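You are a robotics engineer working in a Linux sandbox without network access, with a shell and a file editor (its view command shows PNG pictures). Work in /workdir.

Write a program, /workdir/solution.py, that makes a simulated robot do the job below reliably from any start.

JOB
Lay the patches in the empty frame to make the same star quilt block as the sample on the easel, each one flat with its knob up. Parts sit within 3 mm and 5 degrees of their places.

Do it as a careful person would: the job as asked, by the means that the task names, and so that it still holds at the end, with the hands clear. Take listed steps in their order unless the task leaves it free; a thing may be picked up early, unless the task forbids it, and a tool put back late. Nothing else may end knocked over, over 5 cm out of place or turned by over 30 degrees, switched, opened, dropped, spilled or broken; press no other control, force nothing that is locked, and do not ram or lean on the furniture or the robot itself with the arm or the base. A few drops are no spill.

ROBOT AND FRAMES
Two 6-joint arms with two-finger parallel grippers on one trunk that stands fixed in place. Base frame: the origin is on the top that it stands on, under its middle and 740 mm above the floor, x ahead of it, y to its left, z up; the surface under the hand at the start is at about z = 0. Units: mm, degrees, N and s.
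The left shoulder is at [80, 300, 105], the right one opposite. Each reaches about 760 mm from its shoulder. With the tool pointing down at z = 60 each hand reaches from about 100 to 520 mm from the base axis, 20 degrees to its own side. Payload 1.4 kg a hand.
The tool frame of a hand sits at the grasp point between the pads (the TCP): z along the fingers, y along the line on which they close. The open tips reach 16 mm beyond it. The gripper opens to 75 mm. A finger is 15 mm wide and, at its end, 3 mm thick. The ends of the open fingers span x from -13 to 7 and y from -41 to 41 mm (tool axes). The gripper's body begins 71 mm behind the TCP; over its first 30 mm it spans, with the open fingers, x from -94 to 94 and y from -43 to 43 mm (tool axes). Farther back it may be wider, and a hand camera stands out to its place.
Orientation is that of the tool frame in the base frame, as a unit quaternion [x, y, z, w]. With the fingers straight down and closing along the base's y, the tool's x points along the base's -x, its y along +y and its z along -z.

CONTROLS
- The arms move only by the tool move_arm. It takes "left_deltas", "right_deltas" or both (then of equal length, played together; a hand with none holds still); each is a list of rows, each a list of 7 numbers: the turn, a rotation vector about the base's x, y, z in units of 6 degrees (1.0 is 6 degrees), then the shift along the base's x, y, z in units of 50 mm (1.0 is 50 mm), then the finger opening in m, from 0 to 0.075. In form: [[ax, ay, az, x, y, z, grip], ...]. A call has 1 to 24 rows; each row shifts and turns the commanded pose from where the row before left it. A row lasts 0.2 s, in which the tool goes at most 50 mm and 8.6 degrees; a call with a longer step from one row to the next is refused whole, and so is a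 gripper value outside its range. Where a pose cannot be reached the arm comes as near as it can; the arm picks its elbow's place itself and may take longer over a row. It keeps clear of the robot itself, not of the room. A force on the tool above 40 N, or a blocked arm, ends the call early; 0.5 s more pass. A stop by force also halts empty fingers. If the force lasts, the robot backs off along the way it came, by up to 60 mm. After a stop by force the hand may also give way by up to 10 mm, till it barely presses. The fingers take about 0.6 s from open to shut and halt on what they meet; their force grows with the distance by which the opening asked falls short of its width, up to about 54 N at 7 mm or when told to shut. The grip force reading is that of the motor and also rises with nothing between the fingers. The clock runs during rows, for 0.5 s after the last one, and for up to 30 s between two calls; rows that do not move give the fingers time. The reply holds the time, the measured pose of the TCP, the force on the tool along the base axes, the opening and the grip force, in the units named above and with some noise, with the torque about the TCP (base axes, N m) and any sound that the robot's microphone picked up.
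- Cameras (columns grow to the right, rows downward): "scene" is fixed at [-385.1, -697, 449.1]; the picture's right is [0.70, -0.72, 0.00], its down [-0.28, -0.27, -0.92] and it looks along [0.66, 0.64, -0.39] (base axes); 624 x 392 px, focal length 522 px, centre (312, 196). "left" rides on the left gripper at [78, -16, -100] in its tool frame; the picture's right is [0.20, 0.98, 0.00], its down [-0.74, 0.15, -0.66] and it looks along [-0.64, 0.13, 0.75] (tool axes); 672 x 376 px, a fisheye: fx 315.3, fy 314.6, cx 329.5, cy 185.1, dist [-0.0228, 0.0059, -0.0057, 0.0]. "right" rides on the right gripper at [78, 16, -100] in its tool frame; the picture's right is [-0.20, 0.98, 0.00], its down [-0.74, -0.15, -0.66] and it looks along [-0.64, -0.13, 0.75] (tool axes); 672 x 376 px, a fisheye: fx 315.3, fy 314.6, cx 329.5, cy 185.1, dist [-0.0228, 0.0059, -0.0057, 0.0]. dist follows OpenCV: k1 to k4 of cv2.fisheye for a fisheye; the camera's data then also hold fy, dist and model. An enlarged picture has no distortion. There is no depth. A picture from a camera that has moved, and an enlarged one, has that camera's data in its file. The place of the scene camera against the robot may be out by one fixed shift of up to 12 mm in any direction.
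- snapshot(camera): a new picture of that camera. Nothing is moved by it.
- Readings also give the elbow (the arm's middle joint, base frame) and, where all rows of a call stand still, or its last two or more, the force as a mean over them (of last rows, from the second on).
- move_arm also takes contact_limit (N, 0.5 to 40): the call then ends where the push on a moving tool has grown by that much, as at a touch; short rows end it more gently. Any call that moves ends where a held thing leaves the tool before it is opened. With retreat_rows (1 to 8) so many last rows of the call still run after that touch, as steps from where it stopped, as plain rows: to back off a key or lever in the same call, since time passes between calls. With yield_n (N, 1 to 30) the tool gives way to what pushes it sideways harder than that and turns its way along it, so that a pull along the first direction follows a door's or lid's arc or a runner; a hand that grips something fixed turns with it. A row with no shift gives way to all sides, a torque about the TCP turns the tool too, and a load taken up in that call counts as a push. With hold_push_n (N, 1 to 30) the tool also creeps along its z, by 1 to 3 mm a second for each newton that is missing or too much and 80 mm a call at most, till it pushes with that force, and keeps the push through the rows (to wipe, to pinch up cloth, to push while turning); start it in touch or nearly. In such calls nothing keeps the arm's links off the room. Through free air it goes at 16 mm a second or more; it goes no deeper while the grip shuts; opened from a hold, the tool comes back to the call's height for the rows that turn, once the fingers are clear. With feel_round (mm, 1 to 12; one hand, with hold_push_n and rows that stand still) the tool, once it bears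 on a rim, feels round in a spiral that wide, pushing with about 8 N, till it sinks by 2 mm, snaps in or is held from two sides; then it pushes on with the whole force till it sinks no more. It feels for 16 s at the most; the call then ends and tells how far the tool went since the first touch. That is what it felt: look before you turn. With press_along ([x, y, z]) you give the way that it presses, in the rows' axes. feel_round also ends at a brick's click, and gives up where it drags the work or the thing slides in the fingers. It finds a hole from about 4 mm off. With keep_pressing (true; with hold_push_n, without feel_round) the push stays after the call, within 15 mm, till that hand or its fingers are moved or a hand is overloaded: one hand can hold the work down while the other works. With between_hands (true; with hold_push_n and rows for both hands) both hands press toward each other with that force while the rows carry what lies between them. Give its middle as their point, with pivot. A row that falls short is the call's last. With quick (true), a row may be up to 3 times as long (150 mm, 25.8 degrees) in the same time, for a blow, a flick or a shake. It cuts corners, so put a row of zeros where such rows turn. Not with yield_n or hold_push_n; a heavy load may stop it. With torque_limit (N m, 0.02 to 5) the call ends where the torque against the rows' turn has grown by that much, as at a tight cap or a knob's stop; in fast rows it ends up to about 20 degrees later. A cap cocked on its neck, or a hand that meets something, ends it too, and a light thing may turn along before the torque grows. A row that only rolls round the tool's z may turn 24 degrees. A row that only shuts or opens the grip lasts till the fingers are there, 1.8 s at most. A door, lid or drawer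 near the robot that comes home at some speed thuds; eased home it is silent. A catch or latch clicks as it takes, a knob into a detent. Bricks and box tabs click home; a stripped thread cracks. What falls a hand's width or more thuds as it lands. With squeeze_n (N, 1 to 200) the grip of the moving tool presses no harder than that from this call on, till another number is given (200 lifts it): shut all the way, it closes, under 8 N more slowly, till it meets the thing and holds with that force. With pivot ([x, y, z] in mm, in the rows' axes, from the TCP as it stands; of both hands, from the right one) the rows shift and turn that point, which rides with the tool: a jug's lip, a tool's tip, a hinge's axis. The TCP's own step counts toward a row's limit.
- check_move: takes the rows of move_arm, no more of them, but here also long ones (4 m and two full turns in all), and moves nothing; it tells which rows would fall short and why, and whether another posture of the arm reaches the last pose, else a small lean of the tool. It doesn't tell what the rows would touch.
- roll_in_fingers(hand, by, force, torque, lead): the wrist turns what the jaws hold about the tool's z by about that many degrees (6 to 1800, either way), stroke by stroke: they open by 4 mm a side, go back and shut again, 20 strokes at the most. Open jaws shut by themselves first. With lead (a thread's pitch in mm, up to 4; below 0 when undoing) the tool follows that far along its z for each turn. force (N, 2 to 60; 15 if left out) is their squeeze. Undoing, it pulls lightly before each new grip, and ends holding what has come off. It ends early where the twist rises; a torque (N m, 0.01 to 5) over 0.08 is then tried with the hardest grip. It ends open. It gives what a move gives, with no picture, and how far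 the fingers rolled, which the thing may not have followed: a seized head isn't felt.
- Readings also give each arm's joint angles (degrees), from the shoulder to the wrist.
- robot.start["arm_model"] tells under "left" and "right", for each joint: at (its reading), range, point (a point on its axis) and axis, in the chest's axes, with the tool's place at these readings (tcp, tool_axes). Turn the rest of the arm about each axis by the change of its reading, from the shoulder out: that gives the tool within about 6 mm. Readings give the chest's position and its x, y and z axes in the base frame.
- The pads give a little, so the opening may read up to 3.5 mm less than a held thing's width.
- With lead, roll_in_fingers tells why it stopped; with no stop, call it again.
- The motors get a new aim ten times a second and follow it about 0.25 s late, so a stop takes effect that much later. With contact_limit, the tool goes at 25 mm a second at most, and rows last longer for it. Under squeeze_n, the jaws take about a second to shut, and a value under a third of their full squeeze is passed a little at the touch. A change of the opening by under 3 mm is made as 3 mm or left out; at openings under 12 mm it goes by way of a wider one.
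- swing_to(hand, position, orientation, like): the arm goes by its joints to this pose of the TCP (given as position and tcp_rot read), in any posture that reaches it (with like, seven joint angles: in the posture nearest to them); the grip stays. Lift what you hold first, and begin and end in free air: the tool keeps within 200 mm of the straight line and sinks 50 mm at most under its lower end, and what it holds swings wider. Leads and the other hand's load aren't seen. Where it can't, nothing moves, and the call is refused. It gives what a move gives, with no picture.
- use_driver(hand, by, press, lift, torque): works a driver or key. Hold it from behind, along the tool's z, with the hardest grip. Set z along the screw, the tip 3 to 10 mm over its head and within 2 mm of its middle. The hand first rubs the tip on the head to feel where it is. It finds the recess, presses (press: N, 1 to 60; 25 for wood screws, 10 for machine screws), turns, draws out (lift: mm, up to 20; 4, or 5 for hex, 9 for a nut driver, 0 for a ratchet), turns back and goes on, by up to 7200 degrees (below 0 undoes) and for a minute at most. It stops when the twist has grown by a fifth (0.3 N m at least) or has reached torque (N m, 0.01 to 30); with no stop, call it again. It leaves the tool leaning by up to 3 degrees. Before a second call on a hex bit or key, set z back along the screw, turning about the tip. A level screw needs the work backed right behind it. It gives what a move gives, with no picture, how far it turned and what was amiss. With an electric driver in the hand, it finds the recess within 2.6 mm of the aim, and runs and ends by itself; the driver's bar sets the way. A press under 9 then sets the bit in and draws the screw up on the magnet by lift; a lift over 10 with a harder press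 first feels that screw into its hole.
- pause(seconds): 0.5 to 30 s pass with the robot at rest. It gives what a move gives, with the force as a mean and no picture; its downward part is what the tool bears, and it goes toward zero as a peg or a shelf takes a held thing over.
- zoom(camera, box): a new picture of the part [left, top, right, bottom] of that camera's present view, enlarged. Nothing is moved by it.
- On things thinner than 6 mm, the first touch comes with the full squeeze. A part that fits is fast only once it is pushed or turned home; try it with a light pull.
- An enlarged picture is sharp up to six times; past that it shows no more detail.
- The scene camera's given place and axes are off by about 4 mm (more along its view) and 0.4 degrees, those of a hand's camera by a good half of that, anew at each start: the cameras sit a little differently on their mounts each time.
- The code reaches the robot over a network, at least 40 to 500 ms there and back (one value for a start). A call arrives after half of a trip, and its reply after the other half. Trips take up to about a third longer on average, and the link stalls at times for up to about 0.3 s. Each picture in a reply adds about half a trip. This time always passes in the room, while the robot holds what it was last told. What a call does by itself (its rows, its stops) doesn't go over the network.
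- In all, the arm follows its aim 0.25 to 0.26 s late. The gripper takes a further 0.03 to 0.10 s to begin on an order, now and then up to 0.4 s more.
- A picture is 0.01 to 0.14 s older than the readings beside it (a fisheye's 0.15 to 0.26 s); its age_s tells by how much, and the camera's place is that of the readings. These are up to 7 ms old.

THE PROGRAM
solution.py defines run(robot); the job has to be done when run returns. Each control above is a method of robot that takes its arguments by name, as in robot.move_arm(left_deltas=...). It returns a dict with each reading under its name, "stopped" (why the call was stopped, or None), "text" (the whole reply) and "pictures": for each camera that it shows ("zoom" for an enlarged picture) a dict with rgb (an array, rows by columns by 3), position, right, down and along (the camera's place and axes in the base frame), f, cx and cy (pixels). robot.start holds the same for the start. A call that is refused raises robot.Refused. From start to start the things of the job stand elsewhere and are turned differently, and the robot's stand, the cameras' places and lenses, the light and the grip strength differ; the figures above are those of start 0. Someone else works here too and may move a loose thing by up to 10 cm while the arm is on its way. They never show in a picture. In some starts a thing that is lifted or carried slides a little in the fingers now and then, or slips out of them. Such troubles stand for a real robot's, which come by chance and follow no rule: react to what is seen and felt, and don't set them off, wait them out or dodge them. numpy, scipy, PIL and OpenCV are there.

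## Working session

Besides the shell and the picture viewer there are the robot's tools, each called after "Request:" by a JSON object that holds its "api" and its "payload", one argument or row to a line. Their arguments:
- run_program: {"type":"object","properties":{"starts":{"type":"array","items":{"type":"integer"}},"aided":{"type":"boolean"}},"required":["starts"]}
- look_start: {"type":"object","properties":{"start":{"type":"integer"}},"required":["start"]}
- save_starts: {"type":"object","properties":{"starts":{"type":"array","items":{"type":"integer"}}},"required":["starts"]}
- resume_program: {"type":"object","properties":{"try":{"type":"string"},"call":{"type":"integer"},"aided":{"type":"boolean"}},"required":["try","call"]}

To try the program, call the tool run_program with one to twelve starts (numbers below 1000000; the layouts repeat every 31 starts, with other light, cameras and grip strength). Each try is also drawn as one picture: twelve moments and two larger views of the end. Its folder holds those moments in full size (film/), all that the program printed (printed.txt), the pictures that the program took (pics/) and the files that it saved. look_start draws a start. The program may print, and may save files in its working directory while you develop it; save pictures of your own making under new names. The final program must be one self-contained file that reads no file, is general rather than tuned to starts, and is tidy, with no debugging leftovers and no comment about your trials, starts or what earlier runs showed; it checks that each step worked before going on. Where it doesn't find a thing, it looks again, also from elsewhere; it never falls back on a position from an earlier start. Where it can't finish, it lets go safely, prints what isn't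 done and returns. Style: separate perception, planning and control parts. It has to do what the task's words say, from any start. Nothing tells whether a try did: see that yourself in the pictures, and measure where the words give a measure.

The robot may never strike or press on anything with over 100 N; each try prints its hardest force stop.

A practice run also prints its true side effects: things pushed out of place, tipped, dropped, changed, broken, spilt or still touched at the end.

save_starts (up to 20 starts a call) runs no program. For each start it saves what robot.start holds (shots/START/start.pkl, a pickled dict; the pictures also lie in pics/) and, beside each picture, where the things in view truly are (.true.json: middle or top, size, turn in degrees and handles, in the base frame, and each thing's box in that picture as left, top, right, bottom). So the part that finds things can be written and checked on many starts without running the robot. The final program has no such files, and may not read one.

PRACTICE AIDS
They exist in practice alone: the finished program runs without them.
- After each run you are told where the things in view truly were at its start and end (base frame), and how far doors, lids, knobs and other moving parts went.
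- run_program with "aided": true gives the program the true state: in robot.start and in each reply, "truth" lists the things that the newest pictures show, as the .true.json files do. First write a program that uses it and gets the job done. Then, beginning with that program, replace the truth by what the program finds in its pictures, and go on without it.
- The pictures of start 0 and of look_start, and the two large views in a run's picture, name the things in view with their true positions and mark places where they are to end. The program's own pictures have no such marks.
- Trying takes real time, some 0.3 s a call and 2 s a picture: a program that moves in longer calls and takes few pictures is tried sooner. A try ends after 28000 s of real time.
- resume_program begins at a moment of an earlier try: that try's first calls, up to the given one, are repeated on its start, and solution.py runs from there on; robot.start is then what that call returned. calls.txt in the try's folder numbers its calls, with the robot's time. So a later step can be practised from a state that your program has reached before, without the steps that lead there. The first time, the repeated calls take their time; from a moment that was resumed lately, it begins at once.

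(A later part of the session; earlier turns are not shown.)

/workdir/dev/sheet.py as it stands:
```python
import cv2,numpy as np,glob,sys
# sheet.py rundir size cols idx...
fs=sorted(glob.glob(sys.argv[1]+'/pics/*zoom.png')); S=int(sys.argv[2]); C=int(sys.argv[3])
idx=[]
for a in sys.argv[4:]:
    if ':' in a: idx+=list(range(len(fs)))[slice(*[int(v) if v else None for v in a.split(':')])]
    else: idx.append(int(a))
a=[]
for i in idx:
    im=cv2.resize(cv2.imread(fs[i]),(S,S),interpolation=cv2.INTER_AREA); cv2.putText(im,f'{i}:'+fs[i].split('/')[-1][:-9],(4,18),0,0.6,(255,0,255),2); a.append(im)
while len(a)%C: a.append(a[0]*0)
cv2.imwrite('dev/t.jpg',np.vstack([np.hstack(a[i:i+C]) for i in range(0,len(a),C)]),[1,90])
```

Request:
{"api": "run_program", "payload": {
  "starts": [14,13,4,11,1,20],
  "aided": true
}}

```text
start 14: the program ran to its end; ended at 71 s after 44 calls; force stops 0; side effects: none; picture: runs/010_start14/film.png
truly, at the start (base frame, mm): centre patch middle [538.0, -59.0, 11.0], turned -170.0 degrees; blue point patch middle [320.0, -511.0, 11.0], turned 160.0 degrees; blue point patch middle [164.0, -356.0, 11.0], turned -58.0 degrees; green point patch middle [207.0, -633.0, 11.0], turned 154.0 degrees; green point patch middle [381.0, -392.0, 11.0], turned 167.0 degrees; large triangle patch middle [319.0, 244.0, 11.0], turned 92.0 degrees; large triangle patch middle [221.0, -492.0, 11.0], turned -27.0 degrees; large triangle patch middle [493.0, -529.0, 11.0], turned 175.0 degrees; large triangle patch middle [468.0, -324.0, 11.0], turned -73.0 degrees; corner patch middle [288.0, -352.0, 11.0], turned -79.0 degrees; corner patch middle [291.0, -3.0, 11.0], turned 138.0 degrees; corner patch middle [388.0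, 55.0, 11.0], turned -165.0 degrees; corner patch middle [553.0, -458.0, 11.0], turned 16.0 degrees; thread spool middle [460.0, 330.0, 25.0], turned -90.0 degrees; ribbon reel middle [290.0, 350.0, 14.0], turned -90.0 degrees; empty frame middle [310.0, -200.0, 7.0], turned -90.0 degrees
truly, at the end (base frame, mm): centre patch middle [538.0, -59.0, 11.0], turned -170.0 degrees; blue point patch middle [134.0, -58.0, 11.0], turned -23.0 degrees; blue point patch middle [320.0, -511.0, 11.0], turned 160.0 degrees; blue point patch middle [145.0, -227.0, 11.0], turned 64.0 degrees; blue point patch middle [164.0, -356.0, 11.0], turned -58.0 degrees; green point patch middle [207.0, -633.0, 11.0], turned 154.0 degrees; green point patch middle [381.0, -392.0, 11.0], turned 167.0 degrees; large triangle patch middle [319.0, 244.0, 11.0], turned 92.0 degrees; large triangle patch middle [221.0, -492.0, 11.0], turned -27.0 degrees; large triangle patch middle [493.0, -529.0, 11.0], turned 175.0 degrees; large triangle patch middle [468.0, -324.0, 11.0], turned -73.0 degrees; corner patch middle [288.0, -352.0, 11.0], turned -79.0 degrees; corner patch middle [291.0, -3.0, 11.0], turned 138.0 degrees; corner patch middle [388.0, 55.0, 11.0], turned -165.0 degrees; corner patch middle [553.0, -458.0, 11.0], turned 16.0 degrees; ribbon reel middle [290.0, 350.0, 14.0], turned -90.0 degrees
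left (0, 300, 130, 0, 0) [ 1.2 -0.8 -0.3] [-0.2  0.2 -0.1] [-0.1  0.  -0.   0.  -0.  -0.1] [] None
left (-15, 370, 120, -70, 0) [-0.9 -1.5  0.7] [ 0.1  0.1 -0.4] [-0.   0.1 -0.  -0.  -0.1 -0. ] [] None
left (-45, 340, 125, 0, 5) [-0.4 -0.1 -1.2] [-0.1  0.4  0.2] [ 0.   0.   0.   0.  -0.  -0.1] [] None
left (-65, 260, 130, -60, 0) [ 1.2  1.  -0.4] [ 0.   0.3 -0.4] [-0.  -0.   0.1 -0.   0.   0. ] [] None
left (-30, 190, 125, 0, 0) [0.  1.2 0.6] [ 0.  -0.1  0.5] [-0.1 -0.  -0.   0.  -0.   0. ] [] None
left (30, 190, 125, 0, 0) [-0.1  0.6 -0.3] [-0.2  0.2  0.2] [-0.   0.  -0.  -0.  -0.1 -0. ] [] None
left (65, 230, 130, 75, 0) [ 0.8 -0.3 -0.5] [-0.1  0.1  0.4] [-0.1 -0.   0.  -0.  -0.1 -0.1] [] None
left (42, 330, 125, 0, 0) [-0.5 -0.3  0.4] [-0.2 -0.3 -0.5] [ 0.1  0.1 -0.   0.1  0.  -0.1] [] None
left (25, 370, 120, 70, 0) [ 0.4 -1.1  0.4] [-0.1 -0.1  0.1] [ 0.  -0.  -0.   0.   0.1 -0. ] [] None
left (10, 330, 190, 0, 22) [ 0.1 -0.6 -0.6] [ 0.3  0.2 -0.4] [ 0.  -0.1  0.1 -0.1 -0.   0.1] [] None
left (0, 220, 130, 0, 0) [ 0.2  0.2 -0.5] [ 0.2  0.1 -0.2] [-0.  -0.  -0.  -0.   0.  -0.1] [] None
right (0, 300, 130, 0, 0) [-0.7  0.4 -0.4] [0.  0.5 0. ] [-0.  -0.1  0.2 -0.1  0.  -0. ] [] None
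right (-15, 370, 120, -70, 0) [-1.   0.5 -0.3] [-0.2 -0.   0.2] [ 0.1 -0.1  0.1 -0.1  0.2  0.1] [] None
right (-45, 340, 125, 0, 5) [ 0.5  0.  -0.7] [-0.   0.3 -0.1] [ 0.1 -0.1  0.1 -0.1  0.1  0.1] [] None
right (-65, 260, 130, -60, 0) [ 0.4 -0.5 -0. ] [0.2 0.2 0.2] [ 0.1 -0.   0.  -0.   0.1  0.1] [] None
right (-30, 190, 125, 0, 0) [ 0.  -1.3 -0.5] [ 0.2  0.2 -0.5] [0.1 0.  0.  0.  0.1 0.1] [] None
right (30, 190, 125, 0, 0) [-0.7 -0.6 -0.4] [-0.1  0.2 -0.5] [ 0.   0.  -0.  -0.   0.   0.1] [] None
right (65, 230, 130, 75, 0) [ 0.7  0.2 -0.4] [ 0.1  0.1 -0.3] [ 0.   0.1 -0.1  0.  -0.   0.1] [] None
right (42, 330, 125, 0, 0) [-0.8 -0.1  0.6] [ 0.1 -0.3  0.2] [ 0.  -0.1  0.2 -0.1  0.   0.1] [] None
right (25, 370, 120, 70, 0) [-0.6 -0.1 -2. ] [-0.3 -0.2 -0.2] [ 0.  -0.1  0.2 -0.1  0.1 -0.1] [] None
right (10, 330, 190, 0, 22) [ 0.   0.3 -0.2] [-0.2  0.2  0.1] [ 0.   0.1 -0.   0.1  0.1  0.1] [] None
right (0, 220, 130, 0, 0) [-0.2  0.6 -0.8] [-0.3  0.   0.2] [0.1 0.  0.  0.  0.  0.1] [] None

start 13: the program ran to its end; ended at 86 s after 44 calls; force stops 0; side effects: none; picture: runs/010_start13/film.png
truly, at the start (base frame, mm): centre patch middle [457.0, 190.0, 11.0], turned -153.0 degrees; blue point patch middle [357.0, 340.0, 11.0], turned 50.0 degrees; blue point patch middle [272.0, -385.0, 11.0], turned 179.0 degrees; blue point patch middle [258.0, -153.0, 11.0], turned -28.0 degrees; green point patch middle [354.0, -355.0, 11.0], turned 164.0 degrees; green point patch middle [223.0, 429.0, 11.0], turned -118.0 degrees; green point patch middle [447.0, 315.0, 11.0], turned -127.0 degrees; green point patch middle [548.0, -287.0, 11.0], turned -86.0 degrees; large triangle patch middle [536.0, 357.0, 11.0], turned -85.0 degrees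; large triangle patch middle [420.0, -244.0, 11.0], turned 150.0 degrees; large triangle patch middle [526.0, -374.0, 11.0], turned 11.0 degrees; large triangle patch middle [474.0, -61.0, 11.0], turned 82.0 degrees; corner patch middle [403.0, -156.0, 11.0], turned -83.0 degrees; corner patch middle [254.0, 188.0, 11.0], turned -149.0 degrees; corner patch middle [406.0, 430.0, 11.0], turned 179.0 degrees; corner patch middle [143.0, -159.0, 11.0], turned 108.0 degrees
truly, at the end (base frame, mm): centre patch middle [457.0, 190.0, 11.0], turned -153.0 degrees; blue point patch middle [357.0, 340.0, 11.0], turned 50.0 degrees; blue point patch middle [272.0, -385.0, 11.0], turned 179.0 degrees; blue point patch middle [135.0, -47.0, 11.0], turned 151.0 degrees; blue point patch middle [258.0, -153.0, 11.0], turned -28.0 degrees; green point patch middle [354.0, -355.0, 11.0], turned 164.0 degrees; green point patch middle [223.0, 429.0, 11.0], turned -118.0 degrees; green point patch middle [447.0, 315.0, 11.0], turned -127.0 degrees; green point patch middle [548.0, -287.0, 11.0], turned -86.0 degrees; large triangle patch middle [536.0, 357.0, 11.0], turned -85.0 degrees; large triangle patch middle [420.0, -244.0, 11.0], turned 150.0 degrees; large triangle patch middle [526.0, -374.0, 11.0], turned 11.0 degrees; large triangle patch middle [474.0, -61.0, 11.0], turned 82.0 degrees; corner patch middle [403.0, -156.0, 11.0], turned -83.0 degrees; corner patch middle [254.0, 188.0, 11.0], turned -149.0 degrees; corner patch middle [406.0, 430.0, 11.0], turned 179.0 degrees
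left (0, 300, 130, 0, 0) [ 0.2  0.  -1.2] [-0.   0.5  0.2] [ 0.1 -0.   0.1 -0.1 -0.   0.1] [] None
left (-15, 370, 120, -70, 0) [-0.1 -0.4  1.1] [ 0.2 -0.  -0.1] [-0.  -0.   0.1 -0.   0.2  0.1] [] None
left (-45, 340, 125, 0, 5) [ 1.3  0.8 -1. ] [-0.4  0.4  0.2] [ 0.   0.   0.  -0.   0.   0.1] [] None
left (-65, 260, 130, -60, 0) [ 0.2  1.7 -0.4] [-0.1 -0.1 -0.2] [ 0.  -0.   0.1 -0.  -0.   0. ] [] None
left (-30, 190, 125, 0, 0) [-1.   1.7 -1.3] [-0.1  0.2  0.4] [ 0.1 -0.1  0.  -0.   0.1  0.1] [] None
left (30, 190, 125, 0, 0) [-1.2 -0.9 -2.2] [-0.1  0.1  0.1] [ 0. -0.  0. -0. -0.  0.] [] None
left (65, 230, 130, 75, 0) [ 1.   0.1 -1.3] [-0.2 -0.2  0.2] [ 0.  -0.   0.1 -0.1  0.   0.1] [] None
left (42, 330, 125, 0, 0) [-1.2  1.5 -0.5] [-0.2 -0.3 -0.5] [ 0.  -0.1  0.1 -0.   0.  -0. ] [] None
left (25, 370, 120, 70, 0) [ 0.   1.4 -1.9] [0.1 0.1 0.1] [-0.  -0.   0.1 -0.1  0.   0. ] [] None
left (10, 330, 190, 0, 22) [-0.3 -0.9  0. ] [ 0.1  0.2 -0.2] [ 0.  -0.1  0.2 -0.1 -0.   0. ] [] None
left (0, 220, 130, 0, 0) [-0.3 -0.1  1.2] [-0.  -0.1 -0.1] [ 0.  -0.1  0.1 -0.1 -0.   0. ] [] None
right (0, 300, 130, 0, 0) [-2.1  0.5  0.6] [ 0.1  0.3 -0.1] [ 0.  -0.1  0.2 -0.1 -0.   0. ] [] None
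right (-15, 370, 120, -70, 0) [-0.8  1.2  1.3] [-0.1 -0.1  0.3] [ 0.  -0.   0.1 -0.   0.   0.1] [] None
right (-45, 340, 125, 0, 5) [-1.8 -1.2 -1.8] [ 0.   0.4 -0.2] [-0.  0.  0.  0. -0. -0.] [] None
right (-65, 260, 130, -60, 0) [ 2.3 -0.2 -0.8] [0.1 0.1 0.2] [-0. -0.  0.  0.  0. -0.] [] None
right (-30, 190, 125, 0, 0) [ 0.9 -1.9  0.1] [ 0.1 -0.  -0.3] [-0.   0.1 -0.  -0.  -0.  -0.1] [] None
right (30, 190, 125, 0, 0) [-0.7 -0.8 -1.2] [ 0.  -0.1 -0.1] [ 0.  -0.1  0.1 -0.1  0.   0. ] [] None
right (65, 230, 130, 75, 0) [ 0.9  0.8 -0.3] [-0.  -0.1 -0.2] [-0.  -0.   0.  -0.1  0.   0. ] [] None
right (42, 330, 125, 0, 0) [1.  0.5 0.1] [-0.  -0.3  0.3] [-0. -0. -0. -0. -0. -0.] [] None
right (25, 370, 120, 70, 0) [ 0.6  1.6 -0.3] [ 0.  -0.3 -0.2] [-0.1 -0.1  0.1 -0.   0.1  0.1] [] None
right (10, 330, 190, 0, 22) [0.3 0.4 0.4] [-0.4  0.3  0.6] [ 0.  -0.1  0.  -0.1 -0.1 -0. ] [] None
right (0, 220, 130, 0, 0) [ 1.3  1.2 -0.6] [-0.1  0.   0.2] [-0.  -0.   0.  -0.   0.  -0.1] [] None

start 4: the program ran to its end; ended at 69 s after 44 calls; force stops 0; side effects: none; picture: runs/010_start4/film.png
truly, at the start (base frame, mm): centre patch middle [410.0, 131.0, 11.0], turned -80.0 degrees; blue point patch middle [508.0, 91.0, 11.0], turned 38.0 degrees; blue point patch middle [350.0, -469.0, 11.0], turned 149.0 degrees; blue point patch middle [302.0, -251.0, 11.0], turned 110.0 degrees; green point patch middle [117.0, -454.0, 11.0], turned 122.0 degrees; green point patch middle [296.0, 62.0, 11.0], turned -142.0 degrees; green point patch middle [253.0, 175.0, 11.0], turned -83.0 degrees; green point patch middle [538.0, -454.0, 11.0], turned 114.0 degrees; large triangle patch middle [426.0, 239.0, 11.0], turned -22.0 degrees; large triangle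 patch middle [167.0, -344.0, 11.0], turned 172.0 degrees; large triangle patch middle [428.0, -352.0, 11.0], turned 154.0 degrees; large triangle patch middle [505.0, -124.0, 11.0], turned -29.0 degrees; corner patch middle [61.0, -150.0, 11.0], turned -79.0 degrees; corner patch middle [504.0, 12.0, 11.0], turned 132.0 degrees; corner patch middle [385.0, 367.0, 11.0], turned -70.0 degrees; corner patch middle [390.0, -259.0, 11.0], turned -18.0 degrees
truly, at the end (base frame, mm): centre patch middle [410.0, 131.0, 11.0], turned -80.0 degrees; blue point patch middle [508.0, 91.0, 11.0], turned 38.0 degrees; blue point patch middle [350.0, -469.0, 11.0], turned 149.0 degrees; blue point patch middle [302.0, -251.0, 11.0], turned 110.0 degrees; green point patch middle [117.0, -454.0, 11.0], turned 122.0 degrees; green point patch middle [296.0, 62.0, 11.0], turned -142.0 degrees; green point patch middle [253.0, 175.0, 11.0], turned -83.0 degrees; green point patch middle [538.0, -454.0, 11.0], turned 114.0 degrees; large triangle patch middle [426.0, 239.0, 11.0], turned -22.0 degrees; large triangle patch middle [167.0, -344.0, 11.0], turned 172.0 degrees; large triangle patch middle [428.0, -352.0, 11.0], turned 154.0 degrees; large triangle patch middle [505.0, -124.0, 11.0], turned -29.0 degrees; corner patch middle [61.0, -150.0, 11.0], turned -79.0 degrees; corner patch middle [504.0, 12.0, 11.0], turned 132.0 degrees; corner patch middle [385.0, 367.0, 11.0], turned -70.0 degrees; corner patch middle [390.0, -259.0, 11.0], turned -18.0 degrees
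left (0, 300, 130, 0, 0) [-0.  -1.6 -0.6] [-0.1  0.3  0.1] [-0.   0.  -0.1  0.1 -0.  -0. ] [] None
left (-15, 370, 120, -70, 0) [-0.7 -0.8  0.8] [ 0.   0.2 -0.4] [-0.   0.1 -0.1  0.2 -0.  -0. ] [] None
left (-45, 340, 125, 0, 5) [ 0.2  0.  -0.6] [-0.2  0.3 -0. ] [-0.1  0.2 -0.2  0.2 -0.  -0.1] [] None
left (-65, 260, 130, -60, 0) [ 0.6  0.8 -0.1] [ 0.1  0.1 -0.5] [-0.  -0.1  0.   0.   0.  -0. ] [] None
left (-30, 190, 125, 0, 0) [-0.4  0.2 -0.5] [-0.1 -0.   0. ] [ 0.   0.   0.   0.1 -0.  -0.2] [] None
left (30, 190, 125, 0, 0) [ 0.2 -0.7  0.3] [-0.2 -0.3  0.1] [-0.  -0.1 -0.1 -0.  -0.  -0. ] [] None
left (65, 230, 130, 75, 0) [ 1.  -1.1  0.6] [-0.4 -0.2  0.5] [ 0.   0.1 -0.  -0.   0.   0.1] [] None
left (42, 330, 125, 0, 0) [-0.6  0.5  0.9] [-0.  -0.4 -0.3] [ 0.  -0.1 -0.   0.   0.   0. ] [] None
left (25, 370, 120, 70, 0) [-0.5 -0.1 -0.3] [ 0.2 -0.3  0.3] [ 0.   0.  -0.1  0.1  0.1  0. ] [] None
left (10, 330, 190, 0, 22) [ 1.   0.3 -0.4] [ 0.2  0.3 -0.4] [ 0.   0.  -0.1  0.1  0.  -0.1] [] None
left (0, 220, 130, 0, 0) [ 1.2 -0.4  0.9] [ 0.1  0.1 -0.2] [ 0.1 -0.  -0.   0.1  0.  -0. ] [] None
right (0, 300, 130, 0, 0) [ 1.1  0.5 -1.4] [-0.1  0.3 -0.1] [-0.1 -0.  -0.   0.1  0.   0. ] [] None
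right (-15, 370, 120, -70, 0) [-0.4  0.9  0.5] [0.1 0.1 0.2] [-0.  -0.   0.1 -0.  -0.  -0. ] [] None
right (-45, 340, 125, 0, 5) [ 0.8  0.3 -1.5] [0.1 0.3 0. ] [-0.   0.1 -0.1  0.2  0.   0. ] [] None
right (-65, 260, 130, -60, 0) [ 0.7 -0.8 -0.3] [-0.1  0.1  0. ] [-0.   0.1 -0.1  0.1  0.   0. ] [] None
right (-30, 190, 125, 0, 0) [ 0.7 -1.4 -0.1] [-0.  -0.1 -0.3] [ 0.  0.  0.  0. -0. -0.] [] None
right (30, 190, 125, 0, 0) [-0.9 -0.5 -0.4] [ 0.2  0.3 -0.1] [-0.   0.1 -0.1  0.1  0.  -0. ] [] None
right (65, 230, 130, 75, 0) [ 0.1 -1.  -0.3] [-0.1  0.  -0.2] [-0.   0.  -0.1  0.2  0.1  0. ] [] None
right (42, 330, 125, 0, 0) [-0.2  0.6  0.3] [ 0.1 -0.2  0.1] [-0.1  0.  -0.1  0.1 -0.  -0. ] [] None
right (25, 370, 120, 70, 0) [-0.5  0.7  0.1] [-0.2 -0.1 -0.2] [-0.   0.  -0.1  0.1  0.   0.1] [] None
right (10, 330, 190, 0, 22) [ 0.4  0.1 -1.1] [0.  0.2 0.1] [-0.  -0.1  0.  -0.  -0.1  0. ] [] None
right (0, 220, 130, 0, 0) [ 1.4  0.4 -0.5] [-0.   0.  -0.1] [-0.   0.  -0.1  0.1 -0.  -0. ] [] None

start 11: the program ran to its end; ended at 73 s after 44 calls; force stops 0; side effects: none; picture: runs/010_start11/film.png
truly, at the start (base frame, mm): centre patch middle [537.0, -101.0, 11.0], turned -101.0 degrees; blue point patch middle [155.0, -349.0, 11.0], turned -74.0 degrees; blue point patch middle [510.0, -204.0, 11.0], turned -136.0 degrees; blue point patch middle [165.0, 46.0, 11.0], turned -24.0 degrees; blue point patch middle [326.0, -490.0, 11.0], turned 89.0 degrees; green point patch middle [424.0, -504.0, 11.0], turned -162.0 degrees; green point patch middle [319.0, -124.0, 11.0], turned 133.0 degrees; green point patch middle [438.0, 149.0, 11.0], turned -123.0 degrees; green point patch middle [90.0, -594.0, 11.0], turned 107.0 degrees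; large triangle patch middle [536.0, 21.0, 11.0], turned 94.0 degrees; large triangle patch middle [296.0, -578.0, 11.0], turned -148.0 degrees; large triangle patch middle [175.0, -679.0, 11.0], turned 179.0 degrees; large triangle patch middle [510.0, -475.0, 11.0], turned 102.0 degrees; corner patch middle [494.0, -696.0, 11.0], turned -165.0 degrees; corner patch middle [342.0, 42.0, 11.0], turned -103.0 degrees; corner patch middle [130.0, 137.0, 11.0], turned 120.0 degrees
truly, at the end (base frame, mm): centre patch middle [537.0, -101.0, 11.0], turned -101.0 degrees; blue point patch middle [155.0, -349.0, 11.0], turned -74.0 degrees; blue point patch middle [510.0, -204.0, 11.0], turned -136.0 degrees; blue point patch middle [165.0, 46.0, 11.0], turned -24.0 degrees; blue point patch middle [326.0, -490.0, 11.0], turned 89.0 degrees; green point patch middle [424.0, -504.0, 11.0], turned -162.0 degrees; green point patch middle [319.0, -124.0, 11.0], turned 133.0 degrees; green point patch middle [438.0, 149.0, 11.0], turned -123.0 degrees; green point patch middle [90.0, -594.0, 11.0], turned 107.0 degrees; large triangle patch middle [536.0, 21.0, 11.0], turned 94.0 degrees; large triangle patch middle [296.0, -578.0, 11.0], turned -148.0 degrees; large triangle patch middle [175.0, -679.0, 11.0], turned 179.0 degrees; large triangle patch middle [510.0, -475.0, 11.0], turned 102.0 degrees; corner patch middle [494.0, -696.0, 11.0], turned -165.0 degrees; corner patch middle [342.0, 42.0, 11.0], turned -103.0 degrees; corner patch middle [130.0, 137.0, 11.0], turned 120.0 degrees
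left (0, 300, 130, 0, 0) [ 0.4 -0.9 -1.5] [0.  0.3 0.1] [ 0.   0.   0.1  0.1 -0.   0.1] [] None
left (-15, 370, 120, -70, 0) [0.4 0.6 1. ] [ 0.   0.  -0.4] [ 0.   0.  -0.1  0.1 -0.  -0.1] [] None
left (-45, 340, 125, 0, 5) [ 0.3 -0.6 -1.4] [-0.2  0.3 -0. ] [ 0.  -0.   0.   0.1 -0.   0. ] [] None
left (-65, 260, 130, -60, 0) [-0.5  0.7 -0.1] [-0.1 -0.1 -0.1] [-0.1  0.   0.  -0.  -0.1 -0.1] [] None
left (-30, 190, 125, 0, 0) [ 0.5  0.1 -0.4] [-0.1 -0.   0.3] [ 0. -0.  0.  0. -0. -0.] [] None
left (30, 190, 125, 0, 0) [ 0.1  0.1 -0.5] [-0.3 -0.1  0.5] [ 0.1  0.   0.  -0.   0.   0.1] [] None
left (65, 230, 130, 75, 0) [ 0.5 -0.5 -0.8] [ 0.  -0.   0.2] [ 0.1 -0.  -0.   0.   0.   0. ] [] None
left (42, 330, 125, 0, 0) [-0.4 -0.7  0.6] [ 0.2 -0.1 -0.3] [-0.  -0.1  0.  -0.1  0.   0.1] [] None
left (25, 370, 120, 70, 0) [-0.5 -0.6 -0.5] [ 0.1 -0.1  0.1] [-0. -0. -0.  0.  0. -0.] [] None
left (10, 330, 190, 0, 22) [ 0.6 -1.   0.3] [ 0.2  0.2 -0.4] [ 0.  -0.1  0.2 -0.1 -0.   0. ] [] None
left (0, 220, 130, 0, 0) [0.9 0.2 0.6] [0.  0.  0.1] [-0.1  0.   0.  -0.   0.   0.1] [] None
right (0, 300, 130, 0, 0) [-1.8  1.4  0.7] [ 0.2 -0.3  0.1] [ 0.   0.  -0.1 -0.   0.1  0. ] [] None
right (-15, 370, 120, -70, 0) [-0.1  1.6  0.8] [-0.2 -0.2  0.5] [ 0.   0.1 -0.1  0.1 -0.   0. ] [] None
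right (-45, 340, 125, 0, 5) [-0.   0.5 -1.3] [0.2 0.3 0. ] [-0.   0.1 -0.   0.  -0.   0.1] [] None
right (-65, 260, 130, -60, 0) [0.3 0.1 0.1] [-0.  -0.   0.2] [-0.   0.   0.1 -0.1 -0.  -0. ] [] None
right (-30, 190, 125, 0, 0) [0.2 0.4 0.7] [ 0.  -0.4 -0.1] [ 0.  0.  0. -0. -0. -0.] [] None
right (30, 190, 125, 0, 0) [ 0.5  1.  -1. ] [ 0.2 -0.2  0. ] [ 0.  -0.   0.1 -0.1  0.   0. ] [] None
right (65, 230, 130, 75, 0) [ 0.   1.1 -0.4] [ 0.   0.1 -0.3] [-0.  -0.1  0.1 -0.1 -0.   0. ] [] None
right (42, 330, 125, 0, 0) [0.1 1.1 1. ] [ 0.3 -0.   0.1] [ 0.1  0.1 -0.1  0.1  0.  -0. ] [] None
right (25, 370, 120, 70, 0) [-0.7  0.9 -1.4] [-0.1 -0.1 -0.1] [-0.  -0.1  0.1 -0.1  0.   0. ] [] None
right (10, 330, 190, 0, 22) [ 0.7  0.2 -0.7] [0.1 0.4 0.3] [-0.1  0.1 -0.2  0.1 -0.1 -0. ] [] None
right (0, 220, 130, 0, 0) [0.5 0.6 0.3] [-0.   0.   0.1] [ 0.  -0.1  0.   0.  -0.  -0.1] [] None

start 1: the program ran to its end; ended at 83 s after 44 calls; force stops 0; side effects: none; picture: runs/010_start1/film.png
truly, at the start (base frame, mm): centre patch middle [526.0, 413.0, 11.0], turned 4.0 degrees; blue point patch middle [179.0, 422.0, 11.0], turned -104.0 degrees; blue point patch middle [179.0, 14.0, 11.0], turned 154.0 degrees; blue point patch middle [335.0, 587.0, 11.0], turned -138.0 degrees; blue point patch middle [340.0, -210.0, 11.0], turned -60.0 degrees; green point patch middle [95.0, 6.0, 11.0], turned 147.0 degrees; green point patch middle [267.0, 477.0, 11.0], turned -85.0 degrees; green point patch middle [284.0, 388.0, 11.0], turned -131.0 degrees; green point patch middle [479.0, 134.0, 11.0], turned -122.0 degrees; large triangle patch middle [406.0, 439.0, 11.0], turned -130.0 degrees; large triangle patch middle [444.0, -79.0, 11.0],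 turned 85.0 degrees; large triangle patch middle [102.0, 122.0, 11.0], turned 31.0 degrees; large triangle patch middle [514.0, 283.0, 11.0], turned 30.0 degrees; corner patch middle [369.0, 0.0, 11.0], turned -2.0 degrees; corner patch middle [162.0, 507.0, 11.0], turned 107.0 degrees; corner patch middle [476.0, 582.0, 11.0], turned 177.0 degrees
truly, at the end (base frame, mm): centre patch middle [526.0, 413.0, 11.0], turned 4.0 degrees; blue point patch middle [179.0, 422.0, 11.0], turned -104.0 degrees; blue point patch middle [179.0, 14.0, 11.0], turned 154.0 degrees; blue point patch middle [335.0, 587.0, 11.0], turned -138.0 degrees; blue point patch middle [340.0, -210.0, 11.0], turned -60.0 degrees; green point patch middle [95.0, 6.0, 11.0], turned 147.0 degrees; green point patch middle [267.0, 477.0, 11.0], turned -85.0 degrees; green point patch middle [284.0, 388.0, 11.0], turned -131.0 degrees; green point patch middle [479.0, 134.0, 11.0], turned -122.0 degrees; large triangle patch middle [406.0, 439.0, 11.0], turned -130.0 degrees; large triangle patch middle [444.0, -79.0, 11.0], turned 85.0 degrees; large triangle patch middle [102.0, 122.0, 11.0], turned 31.0 degrees; large triangle patch middle [514.0, 283.0, 11.0], turned 30.0 degrees; corner patch middle [369.0, 0.0, 11.0], turned -2.0 degrees; corner patch middle [162.0, 507.0, 11.0], turned 107.0 degrees; corner patch middle [476.0, 582.0, 11.0], turned 177.0 degrees
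left (0, 300, 130, 0, 0) [-0.5 -0.9 -1.1] [-0.   0.6 -0.2] [ 0.1 -0.   0.1  0.  -0.  -0. ] [] None
left (-15, 370, 120, -70, 0) [-0.9 -0.4 -0.2] [ 0.2  0.1 -0.5] [ 0.   0.  -0.1  0.   0.1 -0. ] [] None
left (-45, 340, 125, 0, 5) [ 2.5 -0.9 -1.4] [ 0.   0.3 -0. ] [-0.  -0.1  0.1 -0.1 -0.  -0.1] [] None
left (-65, 260, 130, -60, 0) [ 0.6  1.2 -0.3] [ 0.3 -0.  -0.3] [ 0.  -0.  -0.   0.   0.1  0. ] [] None
left (-30, 190, 125, 0, 0) [ 0.1  0.8 -0.2] [-0.   0.1  0.2] [ 0. -0. -0.  0.  0. -0.] [] None
left (30, 190, 125, 0, 0) [ 0.1 -0.7  0.2] [-0.3 -0.1  0.1] [ 0.1  0.  -0.   0.   0.  -0. ] [] None
left (65, 230, 130, 75, 0) [ 1.  -0.1 -0.4] [-0.1  0.2  0.5] [ 0.1 -0.1 -0.  -0.1 -0.  -0. ] [] None
left (42, 330, 125, 0, 0) [-0.4 -0.1  0.2] [-0.2 -0.2 -0.5] [ 0.  -0.1  0.1 -0.1 -0.   0.1] [] None
left (25, 370, 120, 70, 0) [ 0.  -1.3 -0.3] [0.1 0.1 0.1] [ 0.  -0.  -0.  -0.  -0.1  0.1] [] None
left (10, 330, 190, 0, 22) [-0.6  0.3 -1.1] [ 0.2  0.1 -0.1] [ 0.1  0.  -0.   0.1  0.1  0.1] [] None
left (0, 220, 130, 0, 0) [ 0.4  0.8 -0.1] [-0.1 -0.1  0. ] [-0.   0.  -0.1  0.  -0.   0.1] [] None
right (0, 300, 130, 0, 0) [ 0.8  0.5 -0.8] [-0.1  0.3  0. ] [ 0.   0.   0.1 -0.1  0.   0. ] [] None
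right (-15, 370, 120, -70, 0) [0.  0.9 1.3] [-0.2  0.1  0.4] [ 0.  -0.  -0.   0.   0.1 -0.1] [] None
right (-45, 340, 125, 0, 5) [ 0.6 -1.  -1.1] [-0.1  0.2 -0.1] [-0.1  0.   0.  -0.   0.  -0.1] [] None
right (-65, 260, 130, -60, 0) [ 1.4 -1.4 -0.9] [-0.1  0.1  0.1] [-0.   0.1  0.1 -0.1 -0.1 -0. ] [] None
right (-30, 190, 125, 0, 0) [ 0.4 -0.3  0.2] [ 0.   0.1 -0.3] [ 0.1  0.1  0.   0.   0.  -0.1] [] None
right (30, 190, 125, 0, 0) [-0.6 -0.3  0.1] [ 0.1 -0.1  0. ] [-0.  -0.   0.  -0.1  0.  -0. ] [] None
right (65, 230, 130, 75, 0) [ 0.   0.6 -0.1] [ 0.   0.1 -0.3] [-0.1  0.1  0.  -0.  -0.1 -0. ] [] None
right (42, 330, 125, 0, 0) [-0.3 -0.2  0.7] [ 0.2 -0.4  0.3] [ 0.  -0.   0.  -0.1  0.1  0. ] [] None
right (25, 370, 120, 70, 0) [-0.3  0.5 -1.2] [-0.   0.2 -0.2] [-0.   0.   0.1 -0.1 -0.1 -0. ] [] None
right (10, 330, 190, 0, 22) [ 0.6  0.4 -0.7] [-0.3  0.5  0.1] [-0.1 -0.1  0.   0.  -0.   0.1] [] None
right (0, 220, 130, 0, 0) [-0.6  0.6 -0.5] [ 0.  -0.1  0.2] [-0.  -0.   0.1 -0.1  0.  -0.1] [] None

start 20: the program ran to its end; ended at 82 s after 44 calls; force stops 0; side effects: none; picture: runs/010_start20/film.png
truly, at the start (base frame, mm): centre patch middle [539.0, -152.0, 11.0], turned -65.0 degrees; blue point patch middle [147.0, 15.0, 11.0], turned -12.0 degrees; blue point patch middle [43.0, -537.0, 11.0], turned -161.0 degrees; blue point patch middle [77.0, -159.0, 11.0], turned -96.0 degrees; blue point patch middle [153.0, -254.0, 11.0], turned 37.0 degrees; green point patch middle [215.0, -593.0, 11.0], turned -47.0 degrees; green point patch middle [354.0, -148.0, 11.0], turned 179.0 degrees; green point patch middle [176.0, 89.0, 11.0], turned 95.0 degrees; green point patch middle [249.0, -688.0, 11.0], turned -123.0 degrees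; large triangle patch middle [392.0, -3.0, 11.0], turned -61.0 degrees; large triangle patch middle [372.0, -515.0, 11.0], turned 128.0 degrees; large triangle patch middle [507.0, -597.0, 11.0], turned -65.0 degrees; large triangle patch middle [481.0, -309.0, 11.0], turned -115.0 degrees; corner patch middle [495.0, -484.0, 11.0], turned -99.0 degrees; corner patch middle [287.0, 39.0, 11.0], turned 19.0 degrees; corner patch middle [79.0, -66.0, 11.0], turned -170.0 degrees
truly, at the end (base frame, mm): centre patch middle [539.0, -152.0, 11.0], turned -65.0 degrees; blue point patch middle [147.0, 15.0, 11.0], turned -12.0 degrees; blue point patch middle [43.0, -537.0, 11.0], turned -161.0 degrees; blue point patch middle [77.0, -159.0, 11.0], turned -96.0 degrees; blue point patch middle [153.0, -254.0, 11.0], turned 37.0 degrees; green point patch middle [215.0, -593.0, 11.0], turned -47.0 degrees; green point patch middle [354.0, -148.0, 11.0], turned 179.0 degrees; green point patch middle [176.0, 89.0, 11.0], turned 95.0 degrees; green point patch middle [249.0, -688.0, 11.0], turned -123.0 degrees; large triangle patch middle [392.0, -3.0, 11.0], turned -61.0 degrees; large triangle patch middle [372.0, -515.0, 11.0], turned 128.0 degrees; large triangle patch middle [507.0, -597.0, 11.0], turned -65.0 degrees; large triangle patch middle [481.0, -309.0, 11.0], turned -115.0 degrees; corner patch middle [495.0, -484.0, 11.0], turned -99.0 degrees; corner patch middle [287.0, 39.0, 11.0], turned 19.0 degrees; corner patch middle [79.0, -66.0, 11.0], turned -170.0 degrees
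left (0, 300, 130, 0, 0) [ 0.3 -0.4 -0.2] [-0.1  0.1  0.1] [-0.  0.  0. -0. -0.  0.] [] None
left (-15, 370, 120, -70, 0) [-0.   0.   1.6] [ 0.2 -0.3 -0.3] [ 0.  -0.1  0.2 -0.1  0.   0.1] [] None
left (-45, 340, 125, 0, 5) [ 0.1 -0.1 -0.9] [0.1 0.1 0.2] [-0.  -0.1  0.2 -0.1 -0.  -0. ] [] None
left (-65, 260, 130, -60, 0) [ 0.2  0.  -0.2] [ 0.   0.  -0.3] [-0.   0.   0.1  0.  -0.   0.1] [] None
left (-30, 190, 125, 0, 0) [ 0.4  1.4 -0.1] [-0.1  0.1  0.4] [-0.1  0.   0.1 -0.1  0.  -0. ] [] None
left (30, 190, 125, 0, 0) [ 0.6  0.6 -0.2] [-0.1 -0.1  0.1] [ 0.  -0.   0.  -0.1  0.  -0.1] [] None
left (65, 230, 130, 75, 0) [-0.6 -0.3 -0.1] [-0.2 -0.2  0.2] [ 0.  -0.   0.  -0.   0.   0.1] [] None
left (42, 330, 125, 0, 0) [-0.2  0.4  0.2] [ 0.1 -0.3 -0.5] [ 0.1 -0.   0.  -0.1 -0.  -0.1] [] None
left (25, 370, 120, 70, 0) [-0.1 -0.9 -0.5] [ 0.2  0.1 -0.1] [ 0.   0.  -0.1  0.   0.1  0. ] [] None
left (10, 330, 190, 0, 22) [ 0.3 -0.2 -0.7] [ 0.2  0.1 -0.1] [ 0.   0.  -0.   0.1 -0.   0. ] [] None
left (0, 220, 130, 0, 0) [ 1.2 -0.6  0.2] [0.1 0.  0. ] [-0.  -0.   0.1 -0.   0.   0. ] [] None
right (0, 300, 130, 0, 0) [-0.3  0.7 -1. ] [ 0.1  0.2 -0. ] [-0.  -0.   0.1 -0.  -0.  -0. ] [] None
right (-15, 370, 120, -70, 0) [-0.7  1.4  0.1] [-0.2 -0.   0.3] [-0.  -0.   0.1 -0.1  0.1  0. ] [] None
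right (-45, 340, 125, 0, 5) [ 1.  -0.5 -1.8] [-0.   0.3 -0.1] [ 0.1  0.1 -0.  -0.   0.1  0. ] [] None
right (-65, 260, 130, -60, 0) [ 0.7  0.6 -0.8] [0.2 0.2 0.3] [-0.   0.   0.  -0.   0.1  0. ] [] None
right (-30, 190, 125, 0, 0) [ 0.7 -1.2  0.4] [ 0.1 -0.1 -0.5] [ 0.   0.1 -0.  -0.  -0.   0. ] [] None
right (30, 190, 125, 0, 0) [ 0.7  0.1 -0.7] [ 0.2  0.1 -0.1] [ 0.1  0.1  0.  -0.  -0.   0.1] [] None
right (65, 230, 130, 75, 0) [ 0.  -0.4 -0.6] [-0.2  0.2 -0.5] [-0.1  0.1 -0.  -0.  -0.  -0.1] [] None
right (42, 330, 125, 0, 0) [-1.1  0.5  0.6] [ 0.1 -0.5  0.3] [ 0.  -0.   0.1 -0.1  0.1  0.1] [] None
right (25, 370, 120, 70, 0) [-0.3  1.2 -2. ] [-0.3  0.2  0.1] [ 0.1  0.1 -0.1  0.1 -0.  -0. ] [] None
right (10, 330, 190, 0, 22) [ 0.4  0.3 -0.6] [-0.4  0.1  0.2] [ 0.  -0.   0.1 -0.1  0.1  0.1] [] None
right (0, 220, 130, 0, 0) [ 0.9  0.  -0.6] [-0.  -0.2 -0.1] [-0.  -0.   0.1 -0.1  0.  -0. ] [] None
```

```bash
cd /workdir; python3 dev/sheet.py runs/010_start13 400 4 10:22
```

```text
(no output)
```

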